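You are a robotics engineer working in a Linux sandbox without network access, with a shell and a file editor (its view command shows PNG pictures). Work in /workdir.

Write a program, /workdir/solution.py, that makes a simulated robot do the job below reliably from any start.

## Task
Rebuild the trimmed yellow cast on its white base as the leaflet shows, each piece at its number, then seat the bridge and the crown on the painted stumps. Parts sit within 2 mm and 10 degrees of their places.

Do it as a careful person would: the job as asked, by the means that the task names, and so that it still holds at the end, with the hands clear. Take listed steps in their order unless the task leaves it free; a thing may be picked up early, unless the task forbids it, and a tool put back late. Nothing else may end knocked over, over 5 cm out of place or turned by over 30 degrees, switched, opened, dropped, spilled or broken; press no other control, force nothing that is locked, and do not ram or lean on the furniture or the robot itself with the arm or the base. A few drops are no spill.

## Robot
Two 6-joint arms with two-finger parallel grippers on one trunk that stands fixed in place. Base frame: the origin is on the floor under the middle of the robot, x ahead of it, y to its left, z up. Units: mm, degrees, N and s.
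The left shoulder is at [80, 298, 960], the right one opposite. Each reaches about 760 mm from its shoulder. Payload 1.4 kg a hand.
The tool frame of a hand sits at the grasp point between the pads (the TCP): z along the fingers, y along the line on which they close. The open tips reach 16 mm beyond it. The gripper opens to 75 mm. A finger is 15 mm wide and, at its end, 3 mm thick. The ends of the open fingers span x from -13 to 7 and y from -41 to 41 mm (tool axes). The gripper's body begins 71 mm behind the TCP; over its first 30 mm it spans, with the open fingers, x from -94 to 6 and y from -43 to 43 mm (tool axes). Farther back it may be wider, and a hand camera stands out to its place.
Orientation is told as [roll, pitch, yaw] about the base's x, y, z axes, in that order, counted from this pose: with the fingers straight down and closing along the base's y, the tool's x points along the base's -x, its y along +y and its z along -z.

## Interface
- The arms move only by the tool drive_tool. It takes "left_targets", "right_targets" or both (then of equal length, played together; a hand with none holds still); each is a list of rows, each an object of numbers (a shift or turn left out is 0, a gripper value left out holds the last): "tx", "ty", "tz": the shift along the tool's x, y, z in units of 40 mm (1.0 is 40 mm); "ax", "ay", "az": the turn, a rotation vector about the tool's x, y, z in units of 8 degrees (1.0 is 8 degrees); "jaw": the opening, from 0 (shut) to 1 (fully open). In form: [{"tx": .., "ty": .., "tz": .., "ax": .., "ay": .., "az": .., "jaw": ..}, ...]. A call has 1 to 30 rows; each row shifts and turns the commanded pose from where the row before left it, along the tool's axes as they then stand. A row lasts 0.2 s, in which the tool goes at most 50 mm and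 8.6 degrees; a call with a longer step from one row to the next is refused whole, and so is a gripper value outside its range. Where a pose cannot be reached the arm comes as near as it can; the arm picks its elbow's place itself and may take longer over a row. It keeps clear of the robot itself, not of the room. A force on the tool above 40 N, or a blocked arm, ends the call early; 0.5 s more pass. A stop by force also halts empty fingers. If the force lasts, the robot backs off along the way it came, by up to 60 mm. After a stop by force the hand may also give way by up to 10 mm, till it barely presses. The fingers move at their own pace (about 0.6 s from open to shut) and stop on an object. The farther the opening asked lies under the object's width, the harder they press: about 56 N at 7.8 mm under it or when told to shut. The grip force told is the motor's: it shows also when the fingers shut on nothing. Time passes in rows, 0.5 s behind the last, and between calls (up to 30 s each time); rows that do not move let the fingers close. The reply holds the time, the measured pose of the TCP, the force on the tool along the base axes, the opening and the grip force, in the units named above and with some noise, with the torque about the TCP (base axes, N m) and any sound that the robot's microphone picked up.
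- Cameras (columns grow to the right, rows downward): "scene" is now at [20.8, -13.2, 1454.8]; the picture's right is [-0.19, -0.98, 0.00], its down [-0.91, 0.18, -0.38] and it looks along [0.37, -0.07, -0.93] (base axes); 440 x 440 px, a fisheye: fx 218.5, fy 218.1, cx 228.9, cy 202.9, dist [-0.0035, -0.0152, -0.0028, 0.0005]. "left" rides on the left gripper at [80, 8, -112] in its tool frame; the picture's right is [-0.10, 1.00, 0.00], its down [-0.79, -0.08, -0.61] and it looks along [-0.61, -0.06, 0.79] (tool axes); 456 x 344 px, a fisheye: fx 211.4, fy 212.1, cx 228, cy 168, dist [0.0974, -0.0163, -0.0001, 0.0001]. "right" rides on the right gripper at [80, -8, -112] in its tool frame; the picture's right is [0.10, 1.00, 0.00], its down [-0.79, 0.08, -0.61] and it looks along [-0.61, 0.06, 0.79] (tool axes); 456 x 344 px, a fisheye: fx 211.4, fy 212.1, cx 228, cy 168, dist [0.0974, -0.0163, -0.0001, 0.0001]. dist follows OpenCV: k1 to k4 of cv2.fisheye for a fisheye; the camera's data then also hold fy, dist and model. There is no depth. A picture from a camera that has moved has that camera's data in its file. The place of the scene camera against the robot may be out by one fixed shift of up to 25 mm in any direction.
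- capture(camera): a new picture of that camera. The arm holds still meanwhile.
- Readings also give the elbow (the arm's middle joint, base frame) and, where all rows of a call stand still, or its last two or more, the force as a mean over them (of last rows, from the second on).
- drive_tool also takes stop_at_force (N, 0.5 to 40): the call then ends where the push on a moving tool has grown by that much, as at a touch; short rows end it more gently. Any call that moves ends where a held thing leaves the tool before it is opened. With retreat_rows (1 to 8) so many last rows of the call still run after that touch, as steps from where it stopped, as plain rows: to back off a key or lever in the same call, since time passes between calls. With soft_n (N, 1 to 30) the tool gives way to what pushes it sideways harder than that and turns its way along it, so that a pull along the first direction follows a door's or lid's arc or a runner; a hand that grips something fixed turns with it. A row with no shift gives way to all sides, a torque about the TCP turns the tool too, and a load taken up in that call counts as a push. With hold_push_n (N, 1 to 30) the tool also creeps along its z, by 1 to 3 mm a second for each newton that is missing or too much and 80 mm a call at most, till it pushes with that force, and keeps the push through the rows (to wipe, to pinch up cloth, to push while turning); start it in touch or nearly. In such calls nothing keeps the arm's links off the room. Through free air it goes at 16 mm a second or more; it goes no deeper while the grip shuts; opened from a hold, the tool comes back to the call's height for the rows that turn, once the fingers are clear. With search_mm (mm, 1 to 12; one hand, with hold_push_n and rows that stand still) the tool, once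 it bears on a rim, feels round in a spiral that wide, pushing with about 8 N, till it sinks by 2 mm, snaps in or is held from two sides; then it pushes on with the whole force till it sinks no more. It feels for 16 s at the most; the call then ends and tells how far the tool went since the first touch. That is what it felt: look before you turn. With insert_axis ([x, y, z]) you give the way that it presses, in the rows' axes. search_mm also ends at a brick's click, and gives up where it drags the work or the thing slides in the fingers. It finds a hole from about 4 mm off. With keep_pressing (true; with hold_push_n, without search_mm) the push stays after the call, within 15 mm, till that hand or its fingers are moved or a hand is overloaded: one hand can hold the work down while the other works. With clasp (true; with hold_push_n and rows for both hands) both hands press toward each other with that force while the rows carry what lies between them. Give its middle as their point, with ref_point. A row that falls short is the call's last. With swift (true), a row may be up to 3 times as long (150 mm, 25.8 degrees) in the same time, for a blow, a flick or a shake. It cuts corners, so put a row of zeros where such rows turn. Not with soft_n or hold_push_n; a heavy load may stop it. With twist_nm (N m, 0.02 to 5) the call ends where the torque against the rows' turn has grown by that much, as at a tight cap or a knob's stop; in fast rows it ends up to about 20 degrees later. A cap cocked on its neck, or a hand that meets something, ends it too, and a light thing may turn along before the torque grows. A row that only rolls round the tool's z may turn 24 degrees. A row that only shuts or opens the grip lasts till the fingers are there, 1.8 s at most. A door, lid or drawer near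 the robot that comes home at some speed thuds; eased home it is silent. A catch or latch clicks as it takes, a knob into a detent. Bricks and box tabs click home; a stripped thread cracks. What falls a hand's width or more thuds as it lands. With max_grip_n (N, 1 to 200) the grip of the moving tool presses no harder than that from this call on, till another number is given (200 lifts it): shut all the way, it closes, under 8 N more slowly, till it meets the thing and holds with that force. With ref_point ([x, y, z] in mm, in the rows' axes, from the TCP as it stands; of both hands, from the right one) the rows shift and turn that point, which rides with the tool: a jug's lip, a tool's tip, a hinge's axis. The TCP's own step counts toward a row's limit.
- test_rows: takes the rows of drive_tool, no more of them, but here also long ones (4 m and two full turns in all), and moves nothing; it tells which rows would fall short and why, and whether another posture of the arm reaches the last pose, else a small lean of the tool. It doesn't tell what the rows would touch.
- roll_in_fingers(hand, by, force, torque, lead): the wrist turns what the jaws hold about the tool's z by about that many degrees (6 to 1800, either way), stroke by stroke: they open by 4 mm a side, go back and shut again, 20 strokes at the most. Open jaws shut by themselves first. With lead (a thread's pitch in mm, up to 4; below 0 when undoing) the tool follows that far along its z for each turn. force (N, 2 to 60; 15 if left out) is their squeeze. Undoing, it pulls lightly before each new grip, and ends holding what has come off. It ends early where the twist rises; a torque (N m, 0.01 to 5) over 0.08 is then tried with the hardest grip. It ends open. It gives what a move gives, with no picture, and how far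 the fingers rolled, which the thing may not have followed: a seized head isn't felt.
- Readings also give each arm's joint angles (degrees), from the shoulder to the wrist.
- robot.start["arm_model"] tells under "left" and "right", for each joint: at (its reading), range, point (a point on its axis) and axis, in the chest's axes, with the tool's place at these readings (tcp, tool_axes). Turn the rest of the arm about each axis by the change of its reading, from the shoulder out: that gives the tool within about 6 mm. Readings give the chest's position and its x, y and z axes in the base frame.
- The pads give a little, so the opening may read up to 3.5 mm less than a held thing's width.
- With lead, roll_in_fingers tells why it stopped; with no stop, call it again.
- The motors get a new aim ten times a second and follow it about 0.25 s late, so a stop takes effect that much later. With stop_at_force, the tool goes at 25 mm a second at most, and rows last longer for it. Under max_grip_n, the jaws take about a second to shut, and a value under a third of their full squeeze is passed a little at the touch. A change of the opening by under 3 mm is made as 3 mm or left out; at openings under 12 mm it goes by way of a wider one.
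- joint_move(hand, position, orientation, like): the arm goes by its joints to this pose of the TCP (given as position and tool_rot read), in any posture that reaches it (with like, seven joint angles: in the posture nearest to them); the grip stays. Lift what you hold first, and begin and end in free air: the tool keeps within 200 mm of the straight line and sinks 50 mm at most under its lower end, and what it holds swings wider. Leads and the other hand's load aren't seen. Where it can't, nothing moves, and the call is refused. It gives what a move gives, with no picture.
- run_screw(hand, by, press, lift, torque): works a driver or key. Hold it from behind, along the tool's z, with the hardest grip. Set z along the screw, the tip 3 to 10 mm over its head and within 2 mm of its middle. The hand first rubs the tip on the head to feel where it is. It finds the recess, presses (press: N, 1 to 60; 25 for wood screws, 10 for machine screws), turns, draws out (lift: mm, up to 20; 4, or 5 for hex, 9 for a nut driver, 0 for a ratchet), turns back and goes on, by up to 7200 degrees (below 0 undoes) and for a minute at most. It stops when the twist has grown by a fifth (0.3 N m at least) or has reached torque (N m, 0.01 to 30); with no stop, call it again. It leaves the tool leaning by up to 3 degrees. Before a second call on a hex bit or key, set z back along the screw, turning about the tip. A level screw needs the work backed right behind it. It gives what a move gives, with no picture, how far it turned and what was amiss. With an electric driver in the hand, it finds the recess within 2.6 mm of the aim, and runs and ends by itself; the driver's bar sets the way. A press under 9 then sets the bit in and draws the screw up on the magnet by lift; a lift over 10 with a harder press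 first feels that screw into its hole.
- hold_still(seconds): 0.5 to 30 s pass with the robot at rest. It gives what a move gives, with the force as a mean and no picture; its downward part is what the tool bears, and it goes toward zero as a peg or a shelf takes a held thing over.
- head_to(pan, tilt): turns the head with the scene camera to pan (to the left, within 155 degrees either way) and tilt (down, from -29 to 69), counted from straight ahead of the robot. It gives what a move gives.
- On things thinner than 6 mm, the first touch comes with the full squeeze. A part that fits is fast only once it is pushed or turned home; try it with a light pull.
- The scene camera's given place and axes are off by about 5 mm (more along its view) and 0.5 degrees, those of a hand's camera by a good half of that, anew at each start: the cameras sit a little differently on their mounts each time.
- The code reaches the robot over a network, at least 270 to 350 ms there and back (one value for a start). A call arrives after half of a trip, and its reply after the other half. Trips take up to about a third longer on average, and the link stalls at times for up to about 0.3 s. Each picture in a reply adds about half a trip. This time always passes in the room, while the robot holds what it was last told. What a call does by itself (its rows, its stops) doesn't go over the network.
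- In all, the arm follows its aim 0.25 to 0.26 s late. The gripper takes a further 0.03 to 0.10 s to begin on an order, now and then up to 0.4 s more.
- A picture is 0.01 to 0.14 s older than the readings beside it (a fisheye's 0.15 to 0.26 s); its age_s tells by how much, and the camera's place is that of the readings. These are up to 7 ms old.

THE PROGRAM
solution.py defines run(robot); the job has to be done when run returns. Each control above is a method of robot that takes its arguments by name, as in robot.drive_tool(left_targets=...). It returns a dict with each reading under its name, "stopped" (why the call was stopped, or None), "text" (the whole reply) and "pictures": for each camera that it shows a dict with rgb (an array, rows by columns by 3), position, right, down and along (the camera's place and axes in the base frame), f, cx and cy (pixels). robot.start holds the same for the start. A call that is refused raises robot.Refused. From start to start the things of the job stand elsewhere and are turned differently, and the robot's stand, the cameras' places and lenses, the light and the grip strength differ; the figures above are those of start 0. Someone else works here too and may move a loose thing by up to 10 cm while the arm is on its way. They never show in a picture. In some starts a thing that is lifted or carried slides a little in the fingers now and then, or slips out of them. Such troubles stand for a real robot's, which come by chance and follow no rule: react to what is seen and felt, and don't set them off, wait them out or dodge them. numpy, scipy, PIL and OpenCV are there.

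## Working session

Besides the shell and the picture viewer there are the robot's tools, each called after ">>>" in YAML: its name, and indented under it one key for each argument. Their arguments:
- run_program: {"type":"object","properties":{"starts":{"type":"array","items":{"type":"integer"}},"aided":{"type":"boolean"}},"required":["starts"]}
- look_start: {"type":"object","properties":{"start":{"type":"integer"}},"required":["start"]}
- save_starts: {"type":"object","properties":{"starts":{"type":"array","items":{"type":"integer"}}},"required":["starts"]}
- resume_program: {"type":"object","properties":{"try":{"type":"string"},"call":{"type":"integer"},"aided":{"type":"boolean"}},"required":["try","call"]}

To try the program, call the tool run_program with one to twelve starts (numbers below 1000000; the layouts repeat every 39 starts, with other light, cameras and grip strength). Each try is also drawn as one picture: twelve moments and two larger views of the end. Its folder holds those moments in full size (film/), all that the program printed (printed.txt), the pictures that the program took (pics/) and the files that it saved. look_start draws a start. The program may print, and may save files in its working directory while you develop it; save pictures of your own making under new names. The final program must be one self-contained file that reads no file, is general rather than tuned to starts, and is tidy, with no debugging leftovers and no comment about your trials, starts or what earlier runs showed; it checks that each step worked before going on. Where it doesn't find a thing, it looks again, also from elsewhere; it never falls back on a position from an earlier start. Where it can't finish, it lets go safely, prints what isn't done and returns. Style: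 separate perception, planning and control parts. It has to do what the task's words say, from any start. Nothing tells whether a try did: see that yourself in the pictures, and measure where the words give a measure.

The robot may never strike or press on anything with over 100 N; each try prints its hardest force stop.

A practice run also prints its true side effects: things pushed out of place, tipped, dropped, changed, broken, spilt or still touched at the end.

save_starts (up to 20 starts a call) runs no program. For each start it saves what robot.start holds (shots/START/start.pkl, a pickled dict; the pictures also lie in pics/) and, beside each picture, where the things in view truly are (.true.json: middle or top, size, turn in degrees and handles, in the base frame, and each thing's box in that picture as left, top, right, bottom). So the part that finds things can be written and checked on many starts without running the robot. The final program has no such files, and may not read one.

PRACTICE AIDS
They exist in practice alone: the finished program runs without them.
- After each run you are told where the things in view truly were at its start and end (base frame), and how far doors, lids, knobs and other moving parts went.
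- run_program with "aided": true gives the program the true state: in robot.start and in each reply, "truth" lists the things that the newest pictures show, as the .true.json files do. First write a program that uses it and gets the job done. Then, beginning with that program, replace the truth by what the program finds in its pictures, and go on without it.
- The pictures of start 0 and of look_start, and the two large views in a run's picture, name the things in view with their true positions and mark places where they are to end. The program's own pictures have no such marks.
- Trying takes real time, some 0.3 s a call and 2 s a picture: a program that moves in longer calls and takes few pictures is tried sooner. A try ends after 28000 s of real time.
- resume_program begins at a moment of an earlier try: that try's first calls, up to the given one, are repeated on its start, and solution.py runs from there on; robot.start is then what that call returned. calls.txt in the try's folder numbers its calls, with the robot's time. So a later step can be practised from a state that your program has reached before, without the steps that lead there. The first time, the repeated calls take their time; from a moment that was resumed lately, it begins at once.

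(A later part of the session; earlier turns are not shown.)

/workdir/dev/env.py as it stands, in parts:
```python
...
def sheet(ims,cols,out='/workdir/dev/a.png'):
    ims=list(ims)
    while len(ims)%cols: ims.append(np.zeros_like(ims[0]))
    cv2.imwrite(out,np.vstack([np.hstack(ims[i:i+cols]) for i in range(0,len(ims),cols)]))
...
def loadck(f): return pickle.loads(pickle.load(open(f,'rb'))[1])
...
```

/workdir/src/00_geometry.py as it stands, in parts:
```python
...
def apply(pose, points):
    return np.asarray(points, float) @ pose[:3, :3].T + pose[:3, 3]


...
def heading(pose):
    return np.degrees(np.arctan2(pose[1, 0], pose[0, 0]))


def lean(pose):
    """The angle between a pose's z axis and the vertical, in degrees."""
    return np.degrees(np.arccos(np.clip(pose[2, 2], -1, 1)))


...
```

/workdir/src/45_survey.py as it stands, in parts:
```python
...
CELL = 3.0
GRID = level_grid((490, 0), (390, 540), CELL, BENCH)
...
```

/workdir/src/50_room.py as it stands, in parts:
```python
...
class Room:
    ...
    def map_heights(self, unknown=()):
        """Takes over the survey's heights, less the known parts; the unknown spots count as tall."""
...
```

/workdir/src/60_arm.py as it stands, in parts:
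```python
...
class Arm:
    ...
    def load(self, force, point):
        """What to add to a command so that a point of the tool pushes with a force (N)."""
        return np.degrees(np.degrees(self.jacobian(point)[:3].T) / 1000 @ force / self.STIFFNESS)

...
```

```bash
cd /workdir && cat > dev/vs.py <<'EOF'
exec(open('/workdir/dev/env.py').read())
def show_survey(w,spots=(),k=2):
    s=w.room.survey; H=w.room.heights
    im=cv2.applyColorMap(np.uint8(H*4),cv2.COLORMAP_JET); im[w.room.open_bench&(H==0)]=(60,60,60)
    im=cv2.resize(im,None,fx=k,fy=k,interpolation=cv2.INTER_NEAREST)
    to=lambda p:tuple(np.int32((np.array(p[:2])-GRID[0,0,:2])[::-1]/CELL*k+k/2))
    for m,p in spots: cv2.circle(im,to(p),7,(0,255,255) if m=='yellow' else (255,255,255),1)
    cv2.circle(im,to(w.room.base[:3,3]),int(50/CELL*k),(255,255,255),1)
    cv2.line(im,to(apply(w.room.leaflet,(-210,0,0))),to(apply(w.room.leaflet,(210,0,0))),(255,255,255),2)
    for p,f in w.room.loose.items(): cv2.fillConvexPoly(im,cv2.convexHull(np.array([to(q) for q in apply(f.pose,p.hull)])),(255,0,255))
    return im[::-1,::-1].copy()
if __name__=='__main__':
  ims=[]
  for d in sys.argv[1:]:
    L=pickle.load(open(d+'/log.pkl','rb'))
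    try: w,=loadck(d+'/ck_found.pkl')
    except: w,=loadck(d+'/ck_survey.pkl'); w.room.map_heights()
    sp=[e for e in L if e['kind']=='spots'][0]['spots']; ims.append(show_survey(w,sp)[60:-30,110:-110])
    print(d,len(sp),[a.calibration.white for a in w.arms])
    for e in L:
        if e['kind']=='examine': print(' ',e['call'],e['count'],e['point'].round(),int(e['racked']),[(n[:5],round(s,2),round(lean(P)),round(heading(P))) for n,P,s in e['finds'][:3]])
  sheet(ims,min(3,len(ims)))
EOF
python dev/vs.py runs/021_start5 runs/021_start7; tail -3 runs/021_start5/calls.txt | cut -c1-600
```

```text
runs/021_start5 2328 [array([1.01, 1.  , 0.97]), array([1.01, 1.  , 0.94])]
  73 0 [364. 153. 757.] 0 [('short', np.float64(1.38), 0, -44), ('long ', np.float64(1.19), 0, -37), ('short', np.float64(1.15), 94, -80)]
  75 1 [359. 152. 755.] 0 [('short', np.float64(1.48), 0, -43), ('long ', np.float64(1.25), 0, -40), ('short', np.float64(1.16), 177, 156)]
  77 0 [466. 243. 757.] 0 [('blue ', np.float64(1.05), 97, -120), ('gap p', np.float64(1.0), 89, 135), ('gap p', np.float64(1.0), 89, 78)]
  79 1 [479. 245. 745.] 0 [('gap p', np.float64(1.21), 0, -157), ('blue ', np.float64(1.2), 0, 33), ('gap p', np.float64(1.06), 0, 79)]
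  82 2 [465. 238. 751.] 0 [('blue ', np.float64(1.17), 0, 34), ('gap p', np.float64(1.05), 0, 83), ('gap p', np.float64(1.04), 0, -164)]
  84 0 [415. 276. 757.] 0 [('gap p', np.float64(1.51), 0, 115), ('molar', np.float64(1.18), 111, 115), ('molar', np.float64(1.17), 111, -64)]
  86 1 [416. 276. 751.] 0 [('gap p', np.float64(1.5), 0, 115), ('gap p', np.float64(1.22), 0, 19), ('gap p', np.float64(1.14), 87, 54)]
  88 0 [454.  33. 746.] 0 [('molar', np.float64(1.44), 90, 156), ('molar', np.float64(1.25), 95, 36), ('molar', np.float64(1.17), 102, 144)]
  91 1 [453.  25. 745.] 0 [('molar', np.float64(1.44), 90, 139), ('molar', np.float64(1.19), 90, -33), ('red d', np.float64(1.01), 90, 144)]
  93 0 [259.  57. 757.] 0 [('red d', np.float64(1.18), 0, 130), ('red d', np.float64(1.17), 0, 68), ('red d', np.float64(1.17), 0, -115)]
  95 1 [257.  64. 754.] 0 [('red d', np.float64(1.28), 0, -115), ('green', np.float64(0.99), 0, -115), ('red d', np.float64(0.95), 0, 65)]
  97 0 [382.  72. 757.] 0 [('green', np.float64(1.4), 0, 177), ('green', np.float64(1.04), 95, -11), ('green', np.float64(0.95), 0, -109)]
  99 1 [382.  74. 754.] 0 [('green', np.float64(1.37), 0, 177), ('green', np.float64(0.98), 0, -84), ('green', np.float64(0.97), 0, 82)]
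  101 0 [ 538. -135.  757.] 0 [('long ', np.float64(1.3), 0, 156), ('long ', np.float64(1.03), 35, 155), ('long ', np.float64(0.99), 0, -35)]
  103 1 [ 548. -139.  755.] 0 [('long ', np.float64(1.44), 0, 156), ('long ', np.float64(1.1), 170, -33), ('long ', np.float64(1.08), 36, 143)]
  106 0 [523. 219. 766.] 0 [('bridg', np.float64(0.3), 81, 89), ('bridg', np.float64(0.29), 90, -96), ('bridg', np.float64(0.28), 117, -90)]
  108 1 [554. 215. 746.] 0 [('bridg', np.float64(0.24), 69, 161), ('bridg', np.float64(0.23), 88, -12), ('bridg', np.float64(0.23), 76, 126)]
  110 0 [547. 201. 766.] 0 [('bridg', np.float64(0.21), 84, 168), ('bridg', np.float64(0.2), 80, -7), ('bridg', np.float64(0.19), 69, 178)]
  112 1 [568. 199. 754.] 0 [('bridg', np.float64(0.2), 73, -122), ('bridg', np.float64(0.19), 83, -24), ('bridg', np.float64(0.18), 82, 155)]
  114 0 [604. 153. 766.] 0 [('bridg', np.float64(0.28), 89, -118), ('bridg', np.float64(0.27), 88, -60), ('bridg', np.float64(0.26), 89, 56)]
  116 1 [628. 152. 754.] 0 [('bridg', np.float64(0.25), 66, -173), ('bridg', np.float64(0.24), 85, 68), ('bridg', np.float64(0.23), 95, 40)]
  118 0 [622. 138. 766.] 0 [('bridg', np.float64(0.23), 80, 102), ('bridg', np.float64(0.22), 45, -134), ('bridg', np.float64(0.21), 90, 79)]
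  120 1 [635. 140. 754.] 0 [('bridg', np.float64(0.23), 66, 178), ('bridg', np.float64(0.21), 80, 17), ('bridg', np.float64(0.21), 88, -6)]
  122 0 [646. 114. 766.] 0 [('bridg', np.float64(0.21), 75, 177), ('bridg', np.float64(0.19), 90, 138), ('bridg', np.float64(0.19), 71, 125)]
  125 1 [674. 112. 753.] 0 [('bridg', np.float64(0.2), 74, -69), ('bridg', np.float64(0.19), 74, 161), ('bridg', np.float64(0.19), 53, -73)]
  127 0 [409. 213. 766.] 1 [('bridg', np.float64(0.82), 0, 144), ('bridg', np.float64(0.73), 0, -43), ('crown', np.float64(0.58), 0, -135)]
  130 1 [412. 213. 766.] 1 [('bridg', np.float64(0.55), 0, 150), ('bridg', np.float64(0.51), 0, -31), ('crown', np.float64(0.42), 0, 47)]
  132 0 [514. 165. 744.] 0 []
  134 0 [562.  21. 766.] 1 [('crown', np.float64(1.17), 0, -139), ('crown', np.float64(1.17), 0, -136), ('crown', np.float64(1.17), 0, 44)]
  137 1 [559.  19. 766.] 1 [('crown', np.float64(1.15), 0, -40), ('crown', np.float64(1.15), 0, 140), ('crown', np.float64(1.15), 0, 50)]
  140 0 [667.  96. 766.] 0 [('bridg', np.float64(0.23), 81, 101), ('bridg', np.float64(0.23), 83, -97), ('bridg', np.float64(0.22), 84, 75)]
  142 1 [690.  95. 754.] 0 [('bridg', np.float64(0.21), 91, -39), ('bridg', np.float64(0.21), 86, -1), ('bridg', np.float64(0.21), 61, 177)]
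  144 0 [556. -72. 766.] 0 [('bridg', np.float64(0.21), 97, -128), ('bridg', np.float64(0.21), 101, -126), ('bridg', np.float64(0.17), 106, 58)]
  147 1 [601. -93. 746.] 0 [('bridg', np.float64(0.15), 79, -100), ('bridg', np.float64(0.14), 78, -123), ('bridg', np.float64(0.14), 77, -2)]
  149 0 [574. -90. 766.] 0 [('bridg', np.float64(0.3), 87, 54), ('bridg', np.float64(0.26), 86, -157), ('bridg', np.float64(0.24), 72, 153)]
  152 1 [593. -81. 754.] 0 [('bridg', np.float64(0.22), 83, -56), ('bridg', np.float64(0.21), 84, 40), ('bridg', np.float64(0.18), 74, 135)]
  154 0 [586. -69. 766.] 0 [('bridg', np.float64(0.15), 111, -95), ('bridg', np.float64(0.14), 53, -163), ('bridg', np.float64(0.14), 82, 163)]
  157 1 [588. -90. 753.] 0 [('bridg', np.float64(0.15), 82, -75), ('bridg', np.float64(0.14), 94, -22), ('bridg', np.float64(0.14), 69, 138)]
  159 0 [364. -54. 766.] 0 []
  161 0 [367. -72. 766.] 0 []
  163 0 [367. -69. 766.] 0 []
  165 0 [370. -72. 766.] 0 []
  167 0 [370. -69. 766.] 0 []
  169 0 [373. -72. 766.] 0 []
  171 0 [373. -69. 766.] 0 []
  173 0 [376. -72. 766.] 0 []
  175 0 [376. -69. 766.] 0 []
  177 0 [379. -75. 766.] 0 []
  179 0 [379. -72. 766.] 0 []
  181 0 [382. -75. 766.] 0 []
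  183 0 [604. -84. 766.] 0 [('bridg', np.float64(0.16), 88, 34), ('bridg', np.float64(0.13), 86, 0), ('bridg', np.float64(0.12), 67, -177)]
  185 1 [609. -82. 754.] 0 [('bridg', np.float64(0.18), 75, 32), ('bridg', np.float64(0.18), 71, -142), ('bridg', np.float64(0.15), 71, 36)]
  187 0 [322. -51. 744.] 0 [('bridg', np.float64(0.23), 90, -122), ('bridg', np.float64(0.22), 0, -117), ('bridg', np.float64(0.21), 72, 68)]
  189 1 [308. -58. 746.] 0 [('bridg', np.float64(0.16), 76, 65), ('bridg', np.float64(0.16), 84, -136), ('bridg', np.float64(0.15), 0, -128)]
  191 0 [277.   3. 766.] 0 []
  193 0 [286. -45. 766.] 0 []
  195 0 [256. -30. 766.] 0 [('bridg', np.float64(0.58), 61, -28), ('bridg', np.float64(0.55), 98, 152), ('bridg', np.float64(0.53), 89, -35)]
  197 1 [239. -19. 746.] 0 [('bridg', np.float64(0.34), 88, -7), ('bridg', np.float64(0.34), 111, -20), ('bridg', np.float64(0.29), 81, 158)]
runs/021_start7 2593 [array([1.03, 1.  , 0.92]), array([1.04, 1.  , 0.93])]
  71 0 [517.  93. 757.] 0 [('gap p', np.float64(1.22), 0, 123), ('gap p', np.float64(1.02), 0, -56), ('gap p', np.float64(0.98), 87, 53)]
  73 1 [517.  91. 751.] 0 [('gap p', np.float64(1.23), 0, 123), ('gap p', np.float64(1.13), 0, 54), ('gap p', np.float64(1.09), 98, -137)]
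  76 0 [ 493. -192.  757.] 0 [('long ', np.float64(1.33), 0, 8), ('short', np.float64(1.21), 0, 14), ('short', np.float64(1.18), 177, -164)]
  78 1 [ 484. -195.  755.] 0 [('long ', np.float64(1.51), 0, 9), ('short', np.float64(1.27), 0, 4), ('long ', np.float64(1.09), 174, -179)]
  80 0 [427.  12. 757.] 0 [('short', np.float64(1.34), 0, -43), ('short', np.float64(1.14), 176, 139), ('short', np.float64(1.09), 0, 164)]
  82 1 [425.  22. 755.] 0 [('short', np.float64(1.44), 0, -50), ('short', np.float64(1.11), 177, 142), ('short', np.float64(1.04), 0, 144)]
  84 0 [ 508. -117.  757.] 0 [('red d', np.float64(1.15), 0, 100), ('blue ', np.float64(0.88), 0, 90), ('red d', np.float64(0.87), 0, -80)]
  86 1 [ 508. -116.  754.] 0 [('red d', np.float64(1.26), 0, -147), ('green', np.float64(0.97), 0, -147), ('red d', np.float64(0.95), 0, 34)]
  88 0 [ 457. -117.  757.] 0 [('molar', np.float64(1.28), 103, 136), ('blue ', np.float64(1.16), 85, 130), ('green', np.float64(1.07), 113, 135)]
  90 1 [ 470. -104.  748.] 0 [('blue ', np.float64(1.12), 0, -43), ('blue ', np.float64(0.73), 0, 130), ('blue ', np.float64(0.71), 125, -44)]
  92 0 [ 547. -273.  746.] 0 [('molar', np.float64(1.24), 96, 63), ('green', np.float64(1.17), 89, 82), ('molar', np.float64(1.1), 92, 88)]
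  95 1 [ 548. -279.  748.] 0 [('molar', np.float64(1.48), 89, -92), ('molar', np.float64(1.22), 93, 138), ('molar', np.float64(1.18), 89, 76)]
  97 0 [367.  57. 757.] 0 [('green', np.float64(1.07), 123, -69), ('green', np.float64(1.01), 101, 25), ('green', np.float64(1.01), 98, -121)]
  99 1 [374.  69. 750.] 0 [('green', np.float64(1.32), 0, 115), ('green', np.float64(1.07), 0, -178), ('green', np.float64(0.94), 0, -73)]
  101 0 [634.  36. 766.] 0 [('bridg', np.float64(0.33), 94, 122), ('bridg', np.float64(0.31), 96, 157), ('bridg', np.float64(0.31), 106, 123)]
  104 1 [656.  66. 747.] 0 [('bridg', np.float64(0.27), 105, -68), ('bridg', np.float64(0.27), 54, -66), ('bridg', np.float64(0.27), 87, -69)]
  106 0 [661.  18. 766.] 0 [('bridg', np.float64(0.24), 95, 63), ('bridg', np.float64(0.23), 119, 38), ('bridg', np.float64(0.22), 104, 40)]
  109 1 [685.  13. 754.] 0 [('bridg', np.float64(0.24), 70, -78), ('bridg', np.float64(0.2), 88, 87), ('bridg', np.float64(0.2), 89, 96)]
  111 0 [688.  -9. 766.] 0 [('bridg', np.float64(0.17), 79, -129), ('bridg', np.float64(0.17), 86, -4), ('bridg', np.float64(0.17), 92, 29)]
  114 1 [702.   5. 754.] 0 [('bridg', np.float64(0.24), 69, -128), ('bridg', np.float64(0.22), 75, 39), ('bridg', np.float64(0.22), 78, -156)]
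  116 0 [691. -12. 766.] 0 [('bridg', np.float64(0.18), 86, -76), ('bridg', np.float64(0.18), 71, -56), ('bridg', np.float64(0.17), 100, 81)]
  119 1 [715. -14. 754.] 0 [('bridg', np.float64(0.18), 89, 94), ('bridg', np.float64(0.17), 74, 173), ('bridg', np.float64(0.17), 82, -94)]
  121 0 [694. -15. 766.] 0 [('bridg', np.float64(0.17), 78, 48), ('bridg', np.float64(0.17), 82, -147), ('bridg', np.float64(0.17), 80, -146)]
  124 1 [707.  -3. 754.] 0 [('bridg', np.float64(0.19), 73, -123), ('bridg', np.float64(0.17), 89, 37), ('bridg', np.float64(0.17), 86, 62)]
  126 0 [697. -18. 766.] 0 [('bridg', np.float64(0.2), 68, -157), ('bridg', np.float64(0.19), 81, -144), ('bridg', np.float64(0.17), 98, 81)]
  129 1 [721. -22. 753.] 0 [('bridg', np.float64(0.21), 67, -105), ('bridg', np.float64(0.19), 52, -75), ('bridg', np.float64(0.19), 80, -79)]
  132 0 [580.  96. 766.] 0 [('bridg', np.float64(0.22), 89, 130), ('bridg', np.float64(0.22), 96, 65), ('bridg', np.float64(0.22), 92, 71)]
  135 1 [605.  95. 754.] 0 [('bridg', np.float64(0.25), 76, -174), ('bridg', np.float64(0.23), 87, 24), ('bridg', np.float64(0.22), 74, -124)]
  137 0 [637. -87. 766.] 1 [('crown', np.float64(1.1), 0, 125), ('crown', np.float64(1.1), 0, -55), ('crown', np.float64(1.1), 0, 126)]
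  139 1 [637. -89. 766.] 1 [('crown', np.float64(1.05), 0, -46), ('crown', np.float64(1.05), 0, 134), ('crown', np.float64(1.05), 0, 43)]
  141 0 [481.  66. 766.] 1 [('bridg', np.float64(1.14), 0, -49), ('bridg', np.float64(0.87), 0, 148)]
  144 1 [481.  70. 766.] 1 [('bridg', np.float64(0.8), 0, -28), ('bridg', np.float64(0.76), 0, 159)]
  147 0 [ 613. -216.  766.] 0 [('bridg', np.float64(0.34), 55, -66), ('bridg', np.float64(0.34), 113, 115), ('bridg', np.float64(0.32), 108, 113)]
  149 1 [ 630. -221.  748.] 0 [('bridg', np.float64(0.29), 85, 174), ('bridg', np.float64(0.29), 94, 0), ('bridg', np.float64(0.28), 94, 58)]
  151 0 [ 595. -231.  766.] 0 [('bridg', np.float64(0.25), 78, 12), ('bridg', np.float64(0.25), 73, -161), ('bridg', np.float64(0.21), 89, 0)]
  153 1 [ 612. -231.  754.] 0 [('bridg', np.float64(0.17), 88, 26), ('bridg', np.float64(0.16), 93, -26), ('bridg', np.float64(0.16), 85, -164)]
  155 0 [ 583. -216.  766.] 0 [('bridg', np.float64(0.28), 58, -167), ('bridg', np.float64(0.23), 60, 177), ('bridg', np.float64(0.18), 90, -66)]
  157 1 [ 606. -224.  753.] 0 [('bridg', np.float64(0.19), 72, -141), ('bridg', np.float64(0.19), 84, 35), ('bridg', np.float64(0.18), 98, -118)]
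  159 0 [ 370. -174.  744.] 0 []
  161 0 [ 634. -240.  766.] 0 [('bridg', np.float64(0.31), 78, 102), ('bridg', np.float64(0.3), 116, -89), ('bridg', np.float64(0.28), 46, -81)]
  163 1 [ 642. -241.  746.] 0 [('bridg', np.float64(0.32), 87, -151), ('bridg', np.float64(0.32), 77, 139), ('bridg', np.float64(0.31), 86, 35)]
  165 0 [622. -66. 744.] 0 [('bridg', np.float64(0.38), 102, -140), ('bridg', np.float64(0.36), 76, -126), ('bridg', np.float64(0.33), 93, -85)]
  167 1 [624. -64. 746.] 0 [('bridg', np.float64(0.36), 82, -128), ('bridg', np.float64(0.35), 100, -134), ('bridg', np.float64(0.34), 99, 50)]
  169 0 [676. -66. 766.] 1 [('bridg', np.float64(0.33), 0, -48), ('bridg', np.float64(0.32), 0, 136)]
  172 1 [692. -52. 766.] 1 [('bridg', np.float64(0.22), 0, 141), ('bridg', np.float64(0.22), 0, -50)]
195 759.0 s capture
196 761.5 s drive_tool
197 761.8 s capture
```

View /workdir/dev/a.png

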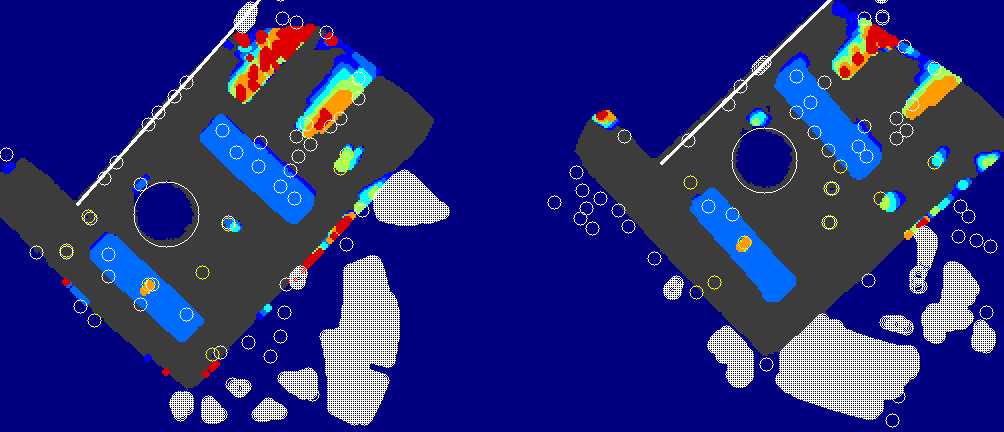

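```bash
cd /workdir && ls && wc -l src/*.py dev/*.py && cat src/00_geometry.py src/10_kinematics.py
```

```text
dev
pics
runs
shots
solution.py
src
start0
   148 src/00_geometry.py
    78 src/10_kinematics.py
   211 src/20_models.py
   259 src/30_tracking.py
    85 src/35_finding.py
    89 src/40_calibration.py
   221 src/45_survey.py
    98 src/50_room.py
    92 src/55_routes.py
   149 src/60_arm.py
   159 src/70_job.py
    22 dev/arm_fit.py
    39 dev/arm_fit2.py
    21 dev/arm_fit3.py
    34 dev/arm_fit4.py
    76 dev/base_fit.py
    23 dev/cal2.py
    27 dev/cal3.py
    15 dev/crop.py
    49 dev/env.py
    20 dev/exp_a.py
    29 dev/exp_b.py
    72 dev/exp_c.py
    58 dev/exp_cal.py
    17 dev/exp_d.py
    38 dev/exp_e.py
    19 dev/exp_f.py
    26 dev/exp_fr.py
    47 dev/exp_rep.py
     8 dev/exp_s.py
    34 dev/fit2.py
    40 dev/fit3.py
    22 dev/fr_an.py
    27 dev/harness.py
    63 dev/lib0.py
    11 dev/mk.py
    14 dev/mont.py
    70 dev/pm.py
    48 dev/reach.py
     7 dev/t.py
    14 dev/t2.py
    10 dev/tab.py
    26 dev/vis0.py
    22 dev/vs.py
    56 dev/xlib.py
  2693 total
import functools
import itertools
from dataclasses import dataclass, field

import cv2
import numpy as np
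from scipy import ndimage
from scipy.optimize import least_squares
from scipy.spatial import ConvexHull
from scipy.spatial.transform import Rotation


class Trouble(Exception):
    """A step that did not work."""


# ======================================================================================
# Geometry. A pose is a 4 x 4 matrix; lengths are in mm.
# ======================================================================================

def make_pose(axes=None, origin=(0, 0, 0)):
    pose = np.eye(4)
    if axes is not None:
        pose[:3, :3] = axes
    pose[:3, 3] = origin
    return pose


def shift(x, y, z):
    return make_pose(None, (x, y, z))


def turn(axis, degrees):
    return make_pose(Rotation.from_euler(axis, degrees, degrees=True).as_matrix())


def inverse(pose):
    return make_pose(pose[:3, :3].T, -pose[:3, :3].T @ pose[:3, 3])


def apply(pose, points):
    return np.asarray(points, float) @ pose[:3, :3].T + pose[:3, 3]


def from_twist(twist):
    """The pose with that shift (mm) and rotation vector (radians)."""
    return make_pose(cv2.Rodrigues(np.array(twist[3:], float))[0], twist[:3])


def to_twist(pose):
    return np.r_[pose[:3, 3], Rotation.from_matrix(pose[:3, :3]).as_rotvec()]


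def between(a, b, fraction):
    return a @ from_twist(to_twist(inverse(a) @ b) * fraction)


def separation(a, b):
    """The distance (mm) and the angle (degrees) between two poses."""
    twist = to_twist(inverse(a) @ b)
    return np.linalg.norm(twist[:3]), np.degrees(np.linalg.norm(twist[3:]))


def unit(vectors):
    vectors = np.asarray(vectors, float)
    return vectors / (np.linalg.norm(vectors, axis=-1, keepdims=True) + 1e-12)


def heading(pose):
    return np.degrees(np.arctan2(pose[1, 0], pose[0, 0]))


def lean(pose):
    """The angle between a pose's z axis and the vertical, in degrees."""
    return np.degrees(np.arccos(np.clip(pose[2, 2], -1, 1)))


class Shape:
    """A rigid thing: a union of convex parts, with points sampled along its edges.

    parts are (points, material); marks are (outline, normal, material), for the patches
    that lie in a face, with their outline running anticlockwise about the normal.
    """

    def __init__(self, parts, marks=(), spacing=0.9):
        self.parts = [np.asarray(points, float) for points, _ in parts]
        self.materials = [material for _, material in parts]
        self.marks = [(np.asarray(o, float), np.asarray(n, float), m) for o, n, m in marks]
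        self.corners = np.vstack(self.parts + [outline for outline, _, _ in self.marks])
        self.planes, self.spheres, edges, first = [], [], [], 0
        for points, material in zip(self.parts, self.materials):
            hull = ConvexHull(points)
            self.planes.append(np.unique(hull.equations.round(5), axis=0))
            middle = (points.min(0) + points.max(0)) / 2
            self.spheres.append((middle, np.linalg.norm(points - middle, axis=1).max()))
            for face, (triangle, others) in enumerate(zip(hull.simplices, hull.neighbors)):
                for k, other in enumerate(others):
                    n1, n2 = hull.equations[face, :3], hull.equations[other, :3]
                    if other > face and n1 @ n2 < 0.9995:
                        i, j = np.delete(triangle, k) + first
                        edges.append((i, j, n1, n2, material, len(self.planes) - 1))
            first += len(points)
        for outline, normal, material in self.marks:
            for k in range(len(outline)):
                edges.append((first + k, first + (k + 1) % len(outline), normal, normal, material, -1))
            first += len(outline)
        self._sample(edges, spacing)

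    def _sample(self, edges, spacing):
        rows = []
        for i, j, *rest in edges:
            length = np.linalg.norm(self.corners[j] - self.corners[i])
            count = max(1, round(length / spacing))
            rows += [(i, j, (k + 0.5) / count, length / count, *rest) for k in range(count)]
        i, j, fraction, length, n1, n2, material, part = map(np.array, zip(*rows))
        points = self.corners[i] + fraction[:, None] * (self.corners[j] - self.corners[i])

        def buried(offsets):
            inside = [((points + 0.03 * offsets) @ planes[:, :3].T + planes[:, 3]).max(1) < 0 for planes in self.planes]
            return np.any([mask & (part != index) for index, mask in enumerate(inside)], 0) & (part >= 0)

        keep = ~buried(unit(n1 + n2))
        n1, n2 = (np.where(buried(a - b)[:, None], unit(b + 0.2 * a), a) for a, b in ((n1, n2), (n2, n1)))
        rounded = np.array([len(corners) > 16 for corners in self.parts])[part]
        self.sharp = (((n1 * n2).sum(1) < 0.85) & ~rounded & (material != "black"))[keep]
        self.ends, self.fraction = np.c_[i, j][keep], fraction[keep]
        self.points, self.length = points[keep], length[keep]
        self.tangent = unit(self.corners[j] - self.corners[i])[keep]
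        self.to_corner = (np.minimum(fraction, 1 - fraction)
                          * np.linalg.norm(self.corners[j] - self.corners[i], axis=1))[keep]
        self.n1, self.n2, self.material, self.part = n1[keep], n2[keep], material[keep], part[keep]

    def cast(self, origin, directions):
        """For unit rays in the shape's frame: the distance to the first part met, and that part."""
        nearest = np.full(len(directions), np.inf)
        which = np.full(len(directions), -1)
        for index, (planes, (middle, radius)) in enumerate(zip(self.planes, self.spheres)):
            offset = middle - origin
            near = np.flatnonzero(offset @ offset - (directions @ offset) ** 2 < radius ** 2)
            if not len(near):
                continue
            slope = directions[near] @ planes[:, :3].T
            crossing = -(planes[:, :3] @ origin + planes[:, 3]) / np.where(slope == 0, 1e-12, slope)
            enter = np.where(slope < 0, crossing, -np.inf).max(1)
            leave = np.where(slope >= 0, crossing, np.inf).min(1)
            hit = (enter < leave) & (enter > 0) & (enter < nearest[near])
            nearest[near[hit]], which[near[hit]] = enter[hit], index
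        return nearest, which


# ======================================================================================
# The arms: six joints, in degrees, from the shoulder out.
# ======================================================================================

FINGERS_DOWN = make_pose(np.diag([-1.0, 1.0, -1.0]))


def rotations(axis, radians):
    """A stack of rotation matrices about the x (0), y (1) or z (2) axis."""
    i, j = (axis + 1) % 3, (axis + 2) % 3
    stack = np.zeros(np.shape(radians) + (3, 3))
    stack[..., axis, axis] = 1
    stack[..., i, i] = stack[..., j, j] = np.cos(radians)
    stack[..., j, i] = np.sin(radians)
    stack[..., i, j] = -stack[..., j, i]
    return stack


class Kinematics:
    UPPER_ARM, FOREARM, ELBOW_OFFSET, WRIST, SHOULDER_OFFSET = 264.0, 245.0, 60.0, 74.0, 20.0
    WRIST_TO_TOOL = np.array([44.0, 0.0, 166.3])
    LOW = np.array([-140.0, -80.0, 22.0, -85.0, 6.0, -115.0])
    HIGH = np.array([165.0, 112.0, 170.0, 85.0, 174.0, 115.0])

    def __init__(self, hand):
        self.side = 1.0 if hand == "right" else -1.0
        self.root = np.array([60.0, -300.0 * self.side, 960.0])

    def chain(self, joints):
        """The shoulder, the elbow, the forearm's end, the wrist and the tool's pose."""
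        q = np.radians(np.moveaxis(np.asarray(joints, float), -1, 0))
        swing = rotations(2, self.side * q[0])
        fore = q[1] + q[2] - np.pi / 2
        hand = swing @ rotations(1, fore + q[3] - np.pi / 2)
        shoulder = self.root + swing @ [self.SHOULDER_OFFSET, 0, 0]
        elbow = shoulder + swing @ rotations(1, q[1]) @ [0, 0, self.UPPER_ARM]
        end = elbow + swing @ rotations(1, fore) @ [self.FOREARM, 0, self.ELBOW_OFFSET]
        wrist = end + hand @ [0, 0, -self.WRIST]
        pose = np.zeros(wrist.shape[:-1] + (4, 4))
        pose[..., :3, :3] = (hand @ rotations(0, -self.side * (q[4] - np.pi / 2))
                             @ rotations(2, -self.side * q[5]) @ FINGERS_DOWN[:3, :3])
        pose[..., :3, 3] = wrist + pose[..., :3, :3] @ self.WRIST_TO_TOOL
        pose[..., 3, 3] = 1
        return shoulder, elbow, end, wrist, pose

    def forward(self, joints):
        return self.chain(joints)[-1]

    def solve(self, poses):
        """The joints for tool poses; out of reach, the elbow's angle is under its limit."""
        axes = poses[..., :3, :3]
        wrist = poses[..., :3, 3] - axes @ self.WRIST_TO_TOOL - self.root
        swing = np.arctan2(wrist[..., 1], wrist[..., 0])
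        local = rotations(2, -swing) @ axes @ FINGERS_DOWN[:3, :3]
        pitch = np.arctan2(local[..., 0, 2], local[..., 2, 2])
        roll = -np.arcsin(np.clip(local[..., 1, 2], -1, 1))
        spin = np.arctan2(local[..., 1, 0], local[..., 1, 1])
        out = np.hypot(wrist[..., 0], wrist[..., 1]) - self.SHOULDER_OFFSET + self.WRIST * np.sin(pitch)
        up = wrist[..., 2] + self.WRIST * np.cos(pitch)
        upper, fore = self.UPPER_ARM, np.hypot(self.FOREARM, self.ELBOW_OFFSET)
        bend = np.arccos(np.clip((out ** 2 + up ** 2 - upper ** 2 - fore ** 2) / (2 * upper * fore), -1, 1))
        lift = np.arctan2(out, up) - np.arctan2(fore * np.sin(bend), upper + fore * np.cos(bend))
        elbow = bend + np.arctan2(self.ELBOW_OFFSET, self.FOREARM)
        return np.degrees(np.stack([self.side * swing, lift, elbow, pitch - lift - elbow + np.pi,
                                    np.pi / 2 - self.side * roll, -self.side * spin], -1))

    def margin(self, joints):
        """How many degrees the tightest joint has left."""
        return np.minimum(joints - self.LOW, self.HIGH - joints).min(-1)

    def jacobian(self, joints, tool_point=(0, 0, 0)):
        """The shift (mm) of a point of the tool and its turn (degrees) for a degree of each joint."""
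        poses = self.forward(joints + np.vstack([np.zeros(6), 0.01 * np.eye(6)]))
        points = poses[:, :3, :3] @ np.asarray(tool_point, float) + poses[:, :3, 3]
        turns = Rotation.from_matrix(poses[1:, :3, :3] @ poses[0, :3, :3].T).as_rotvec(degrees=True)
        return np.c_[points[1:] - points[0], turns].T / 0.01
```

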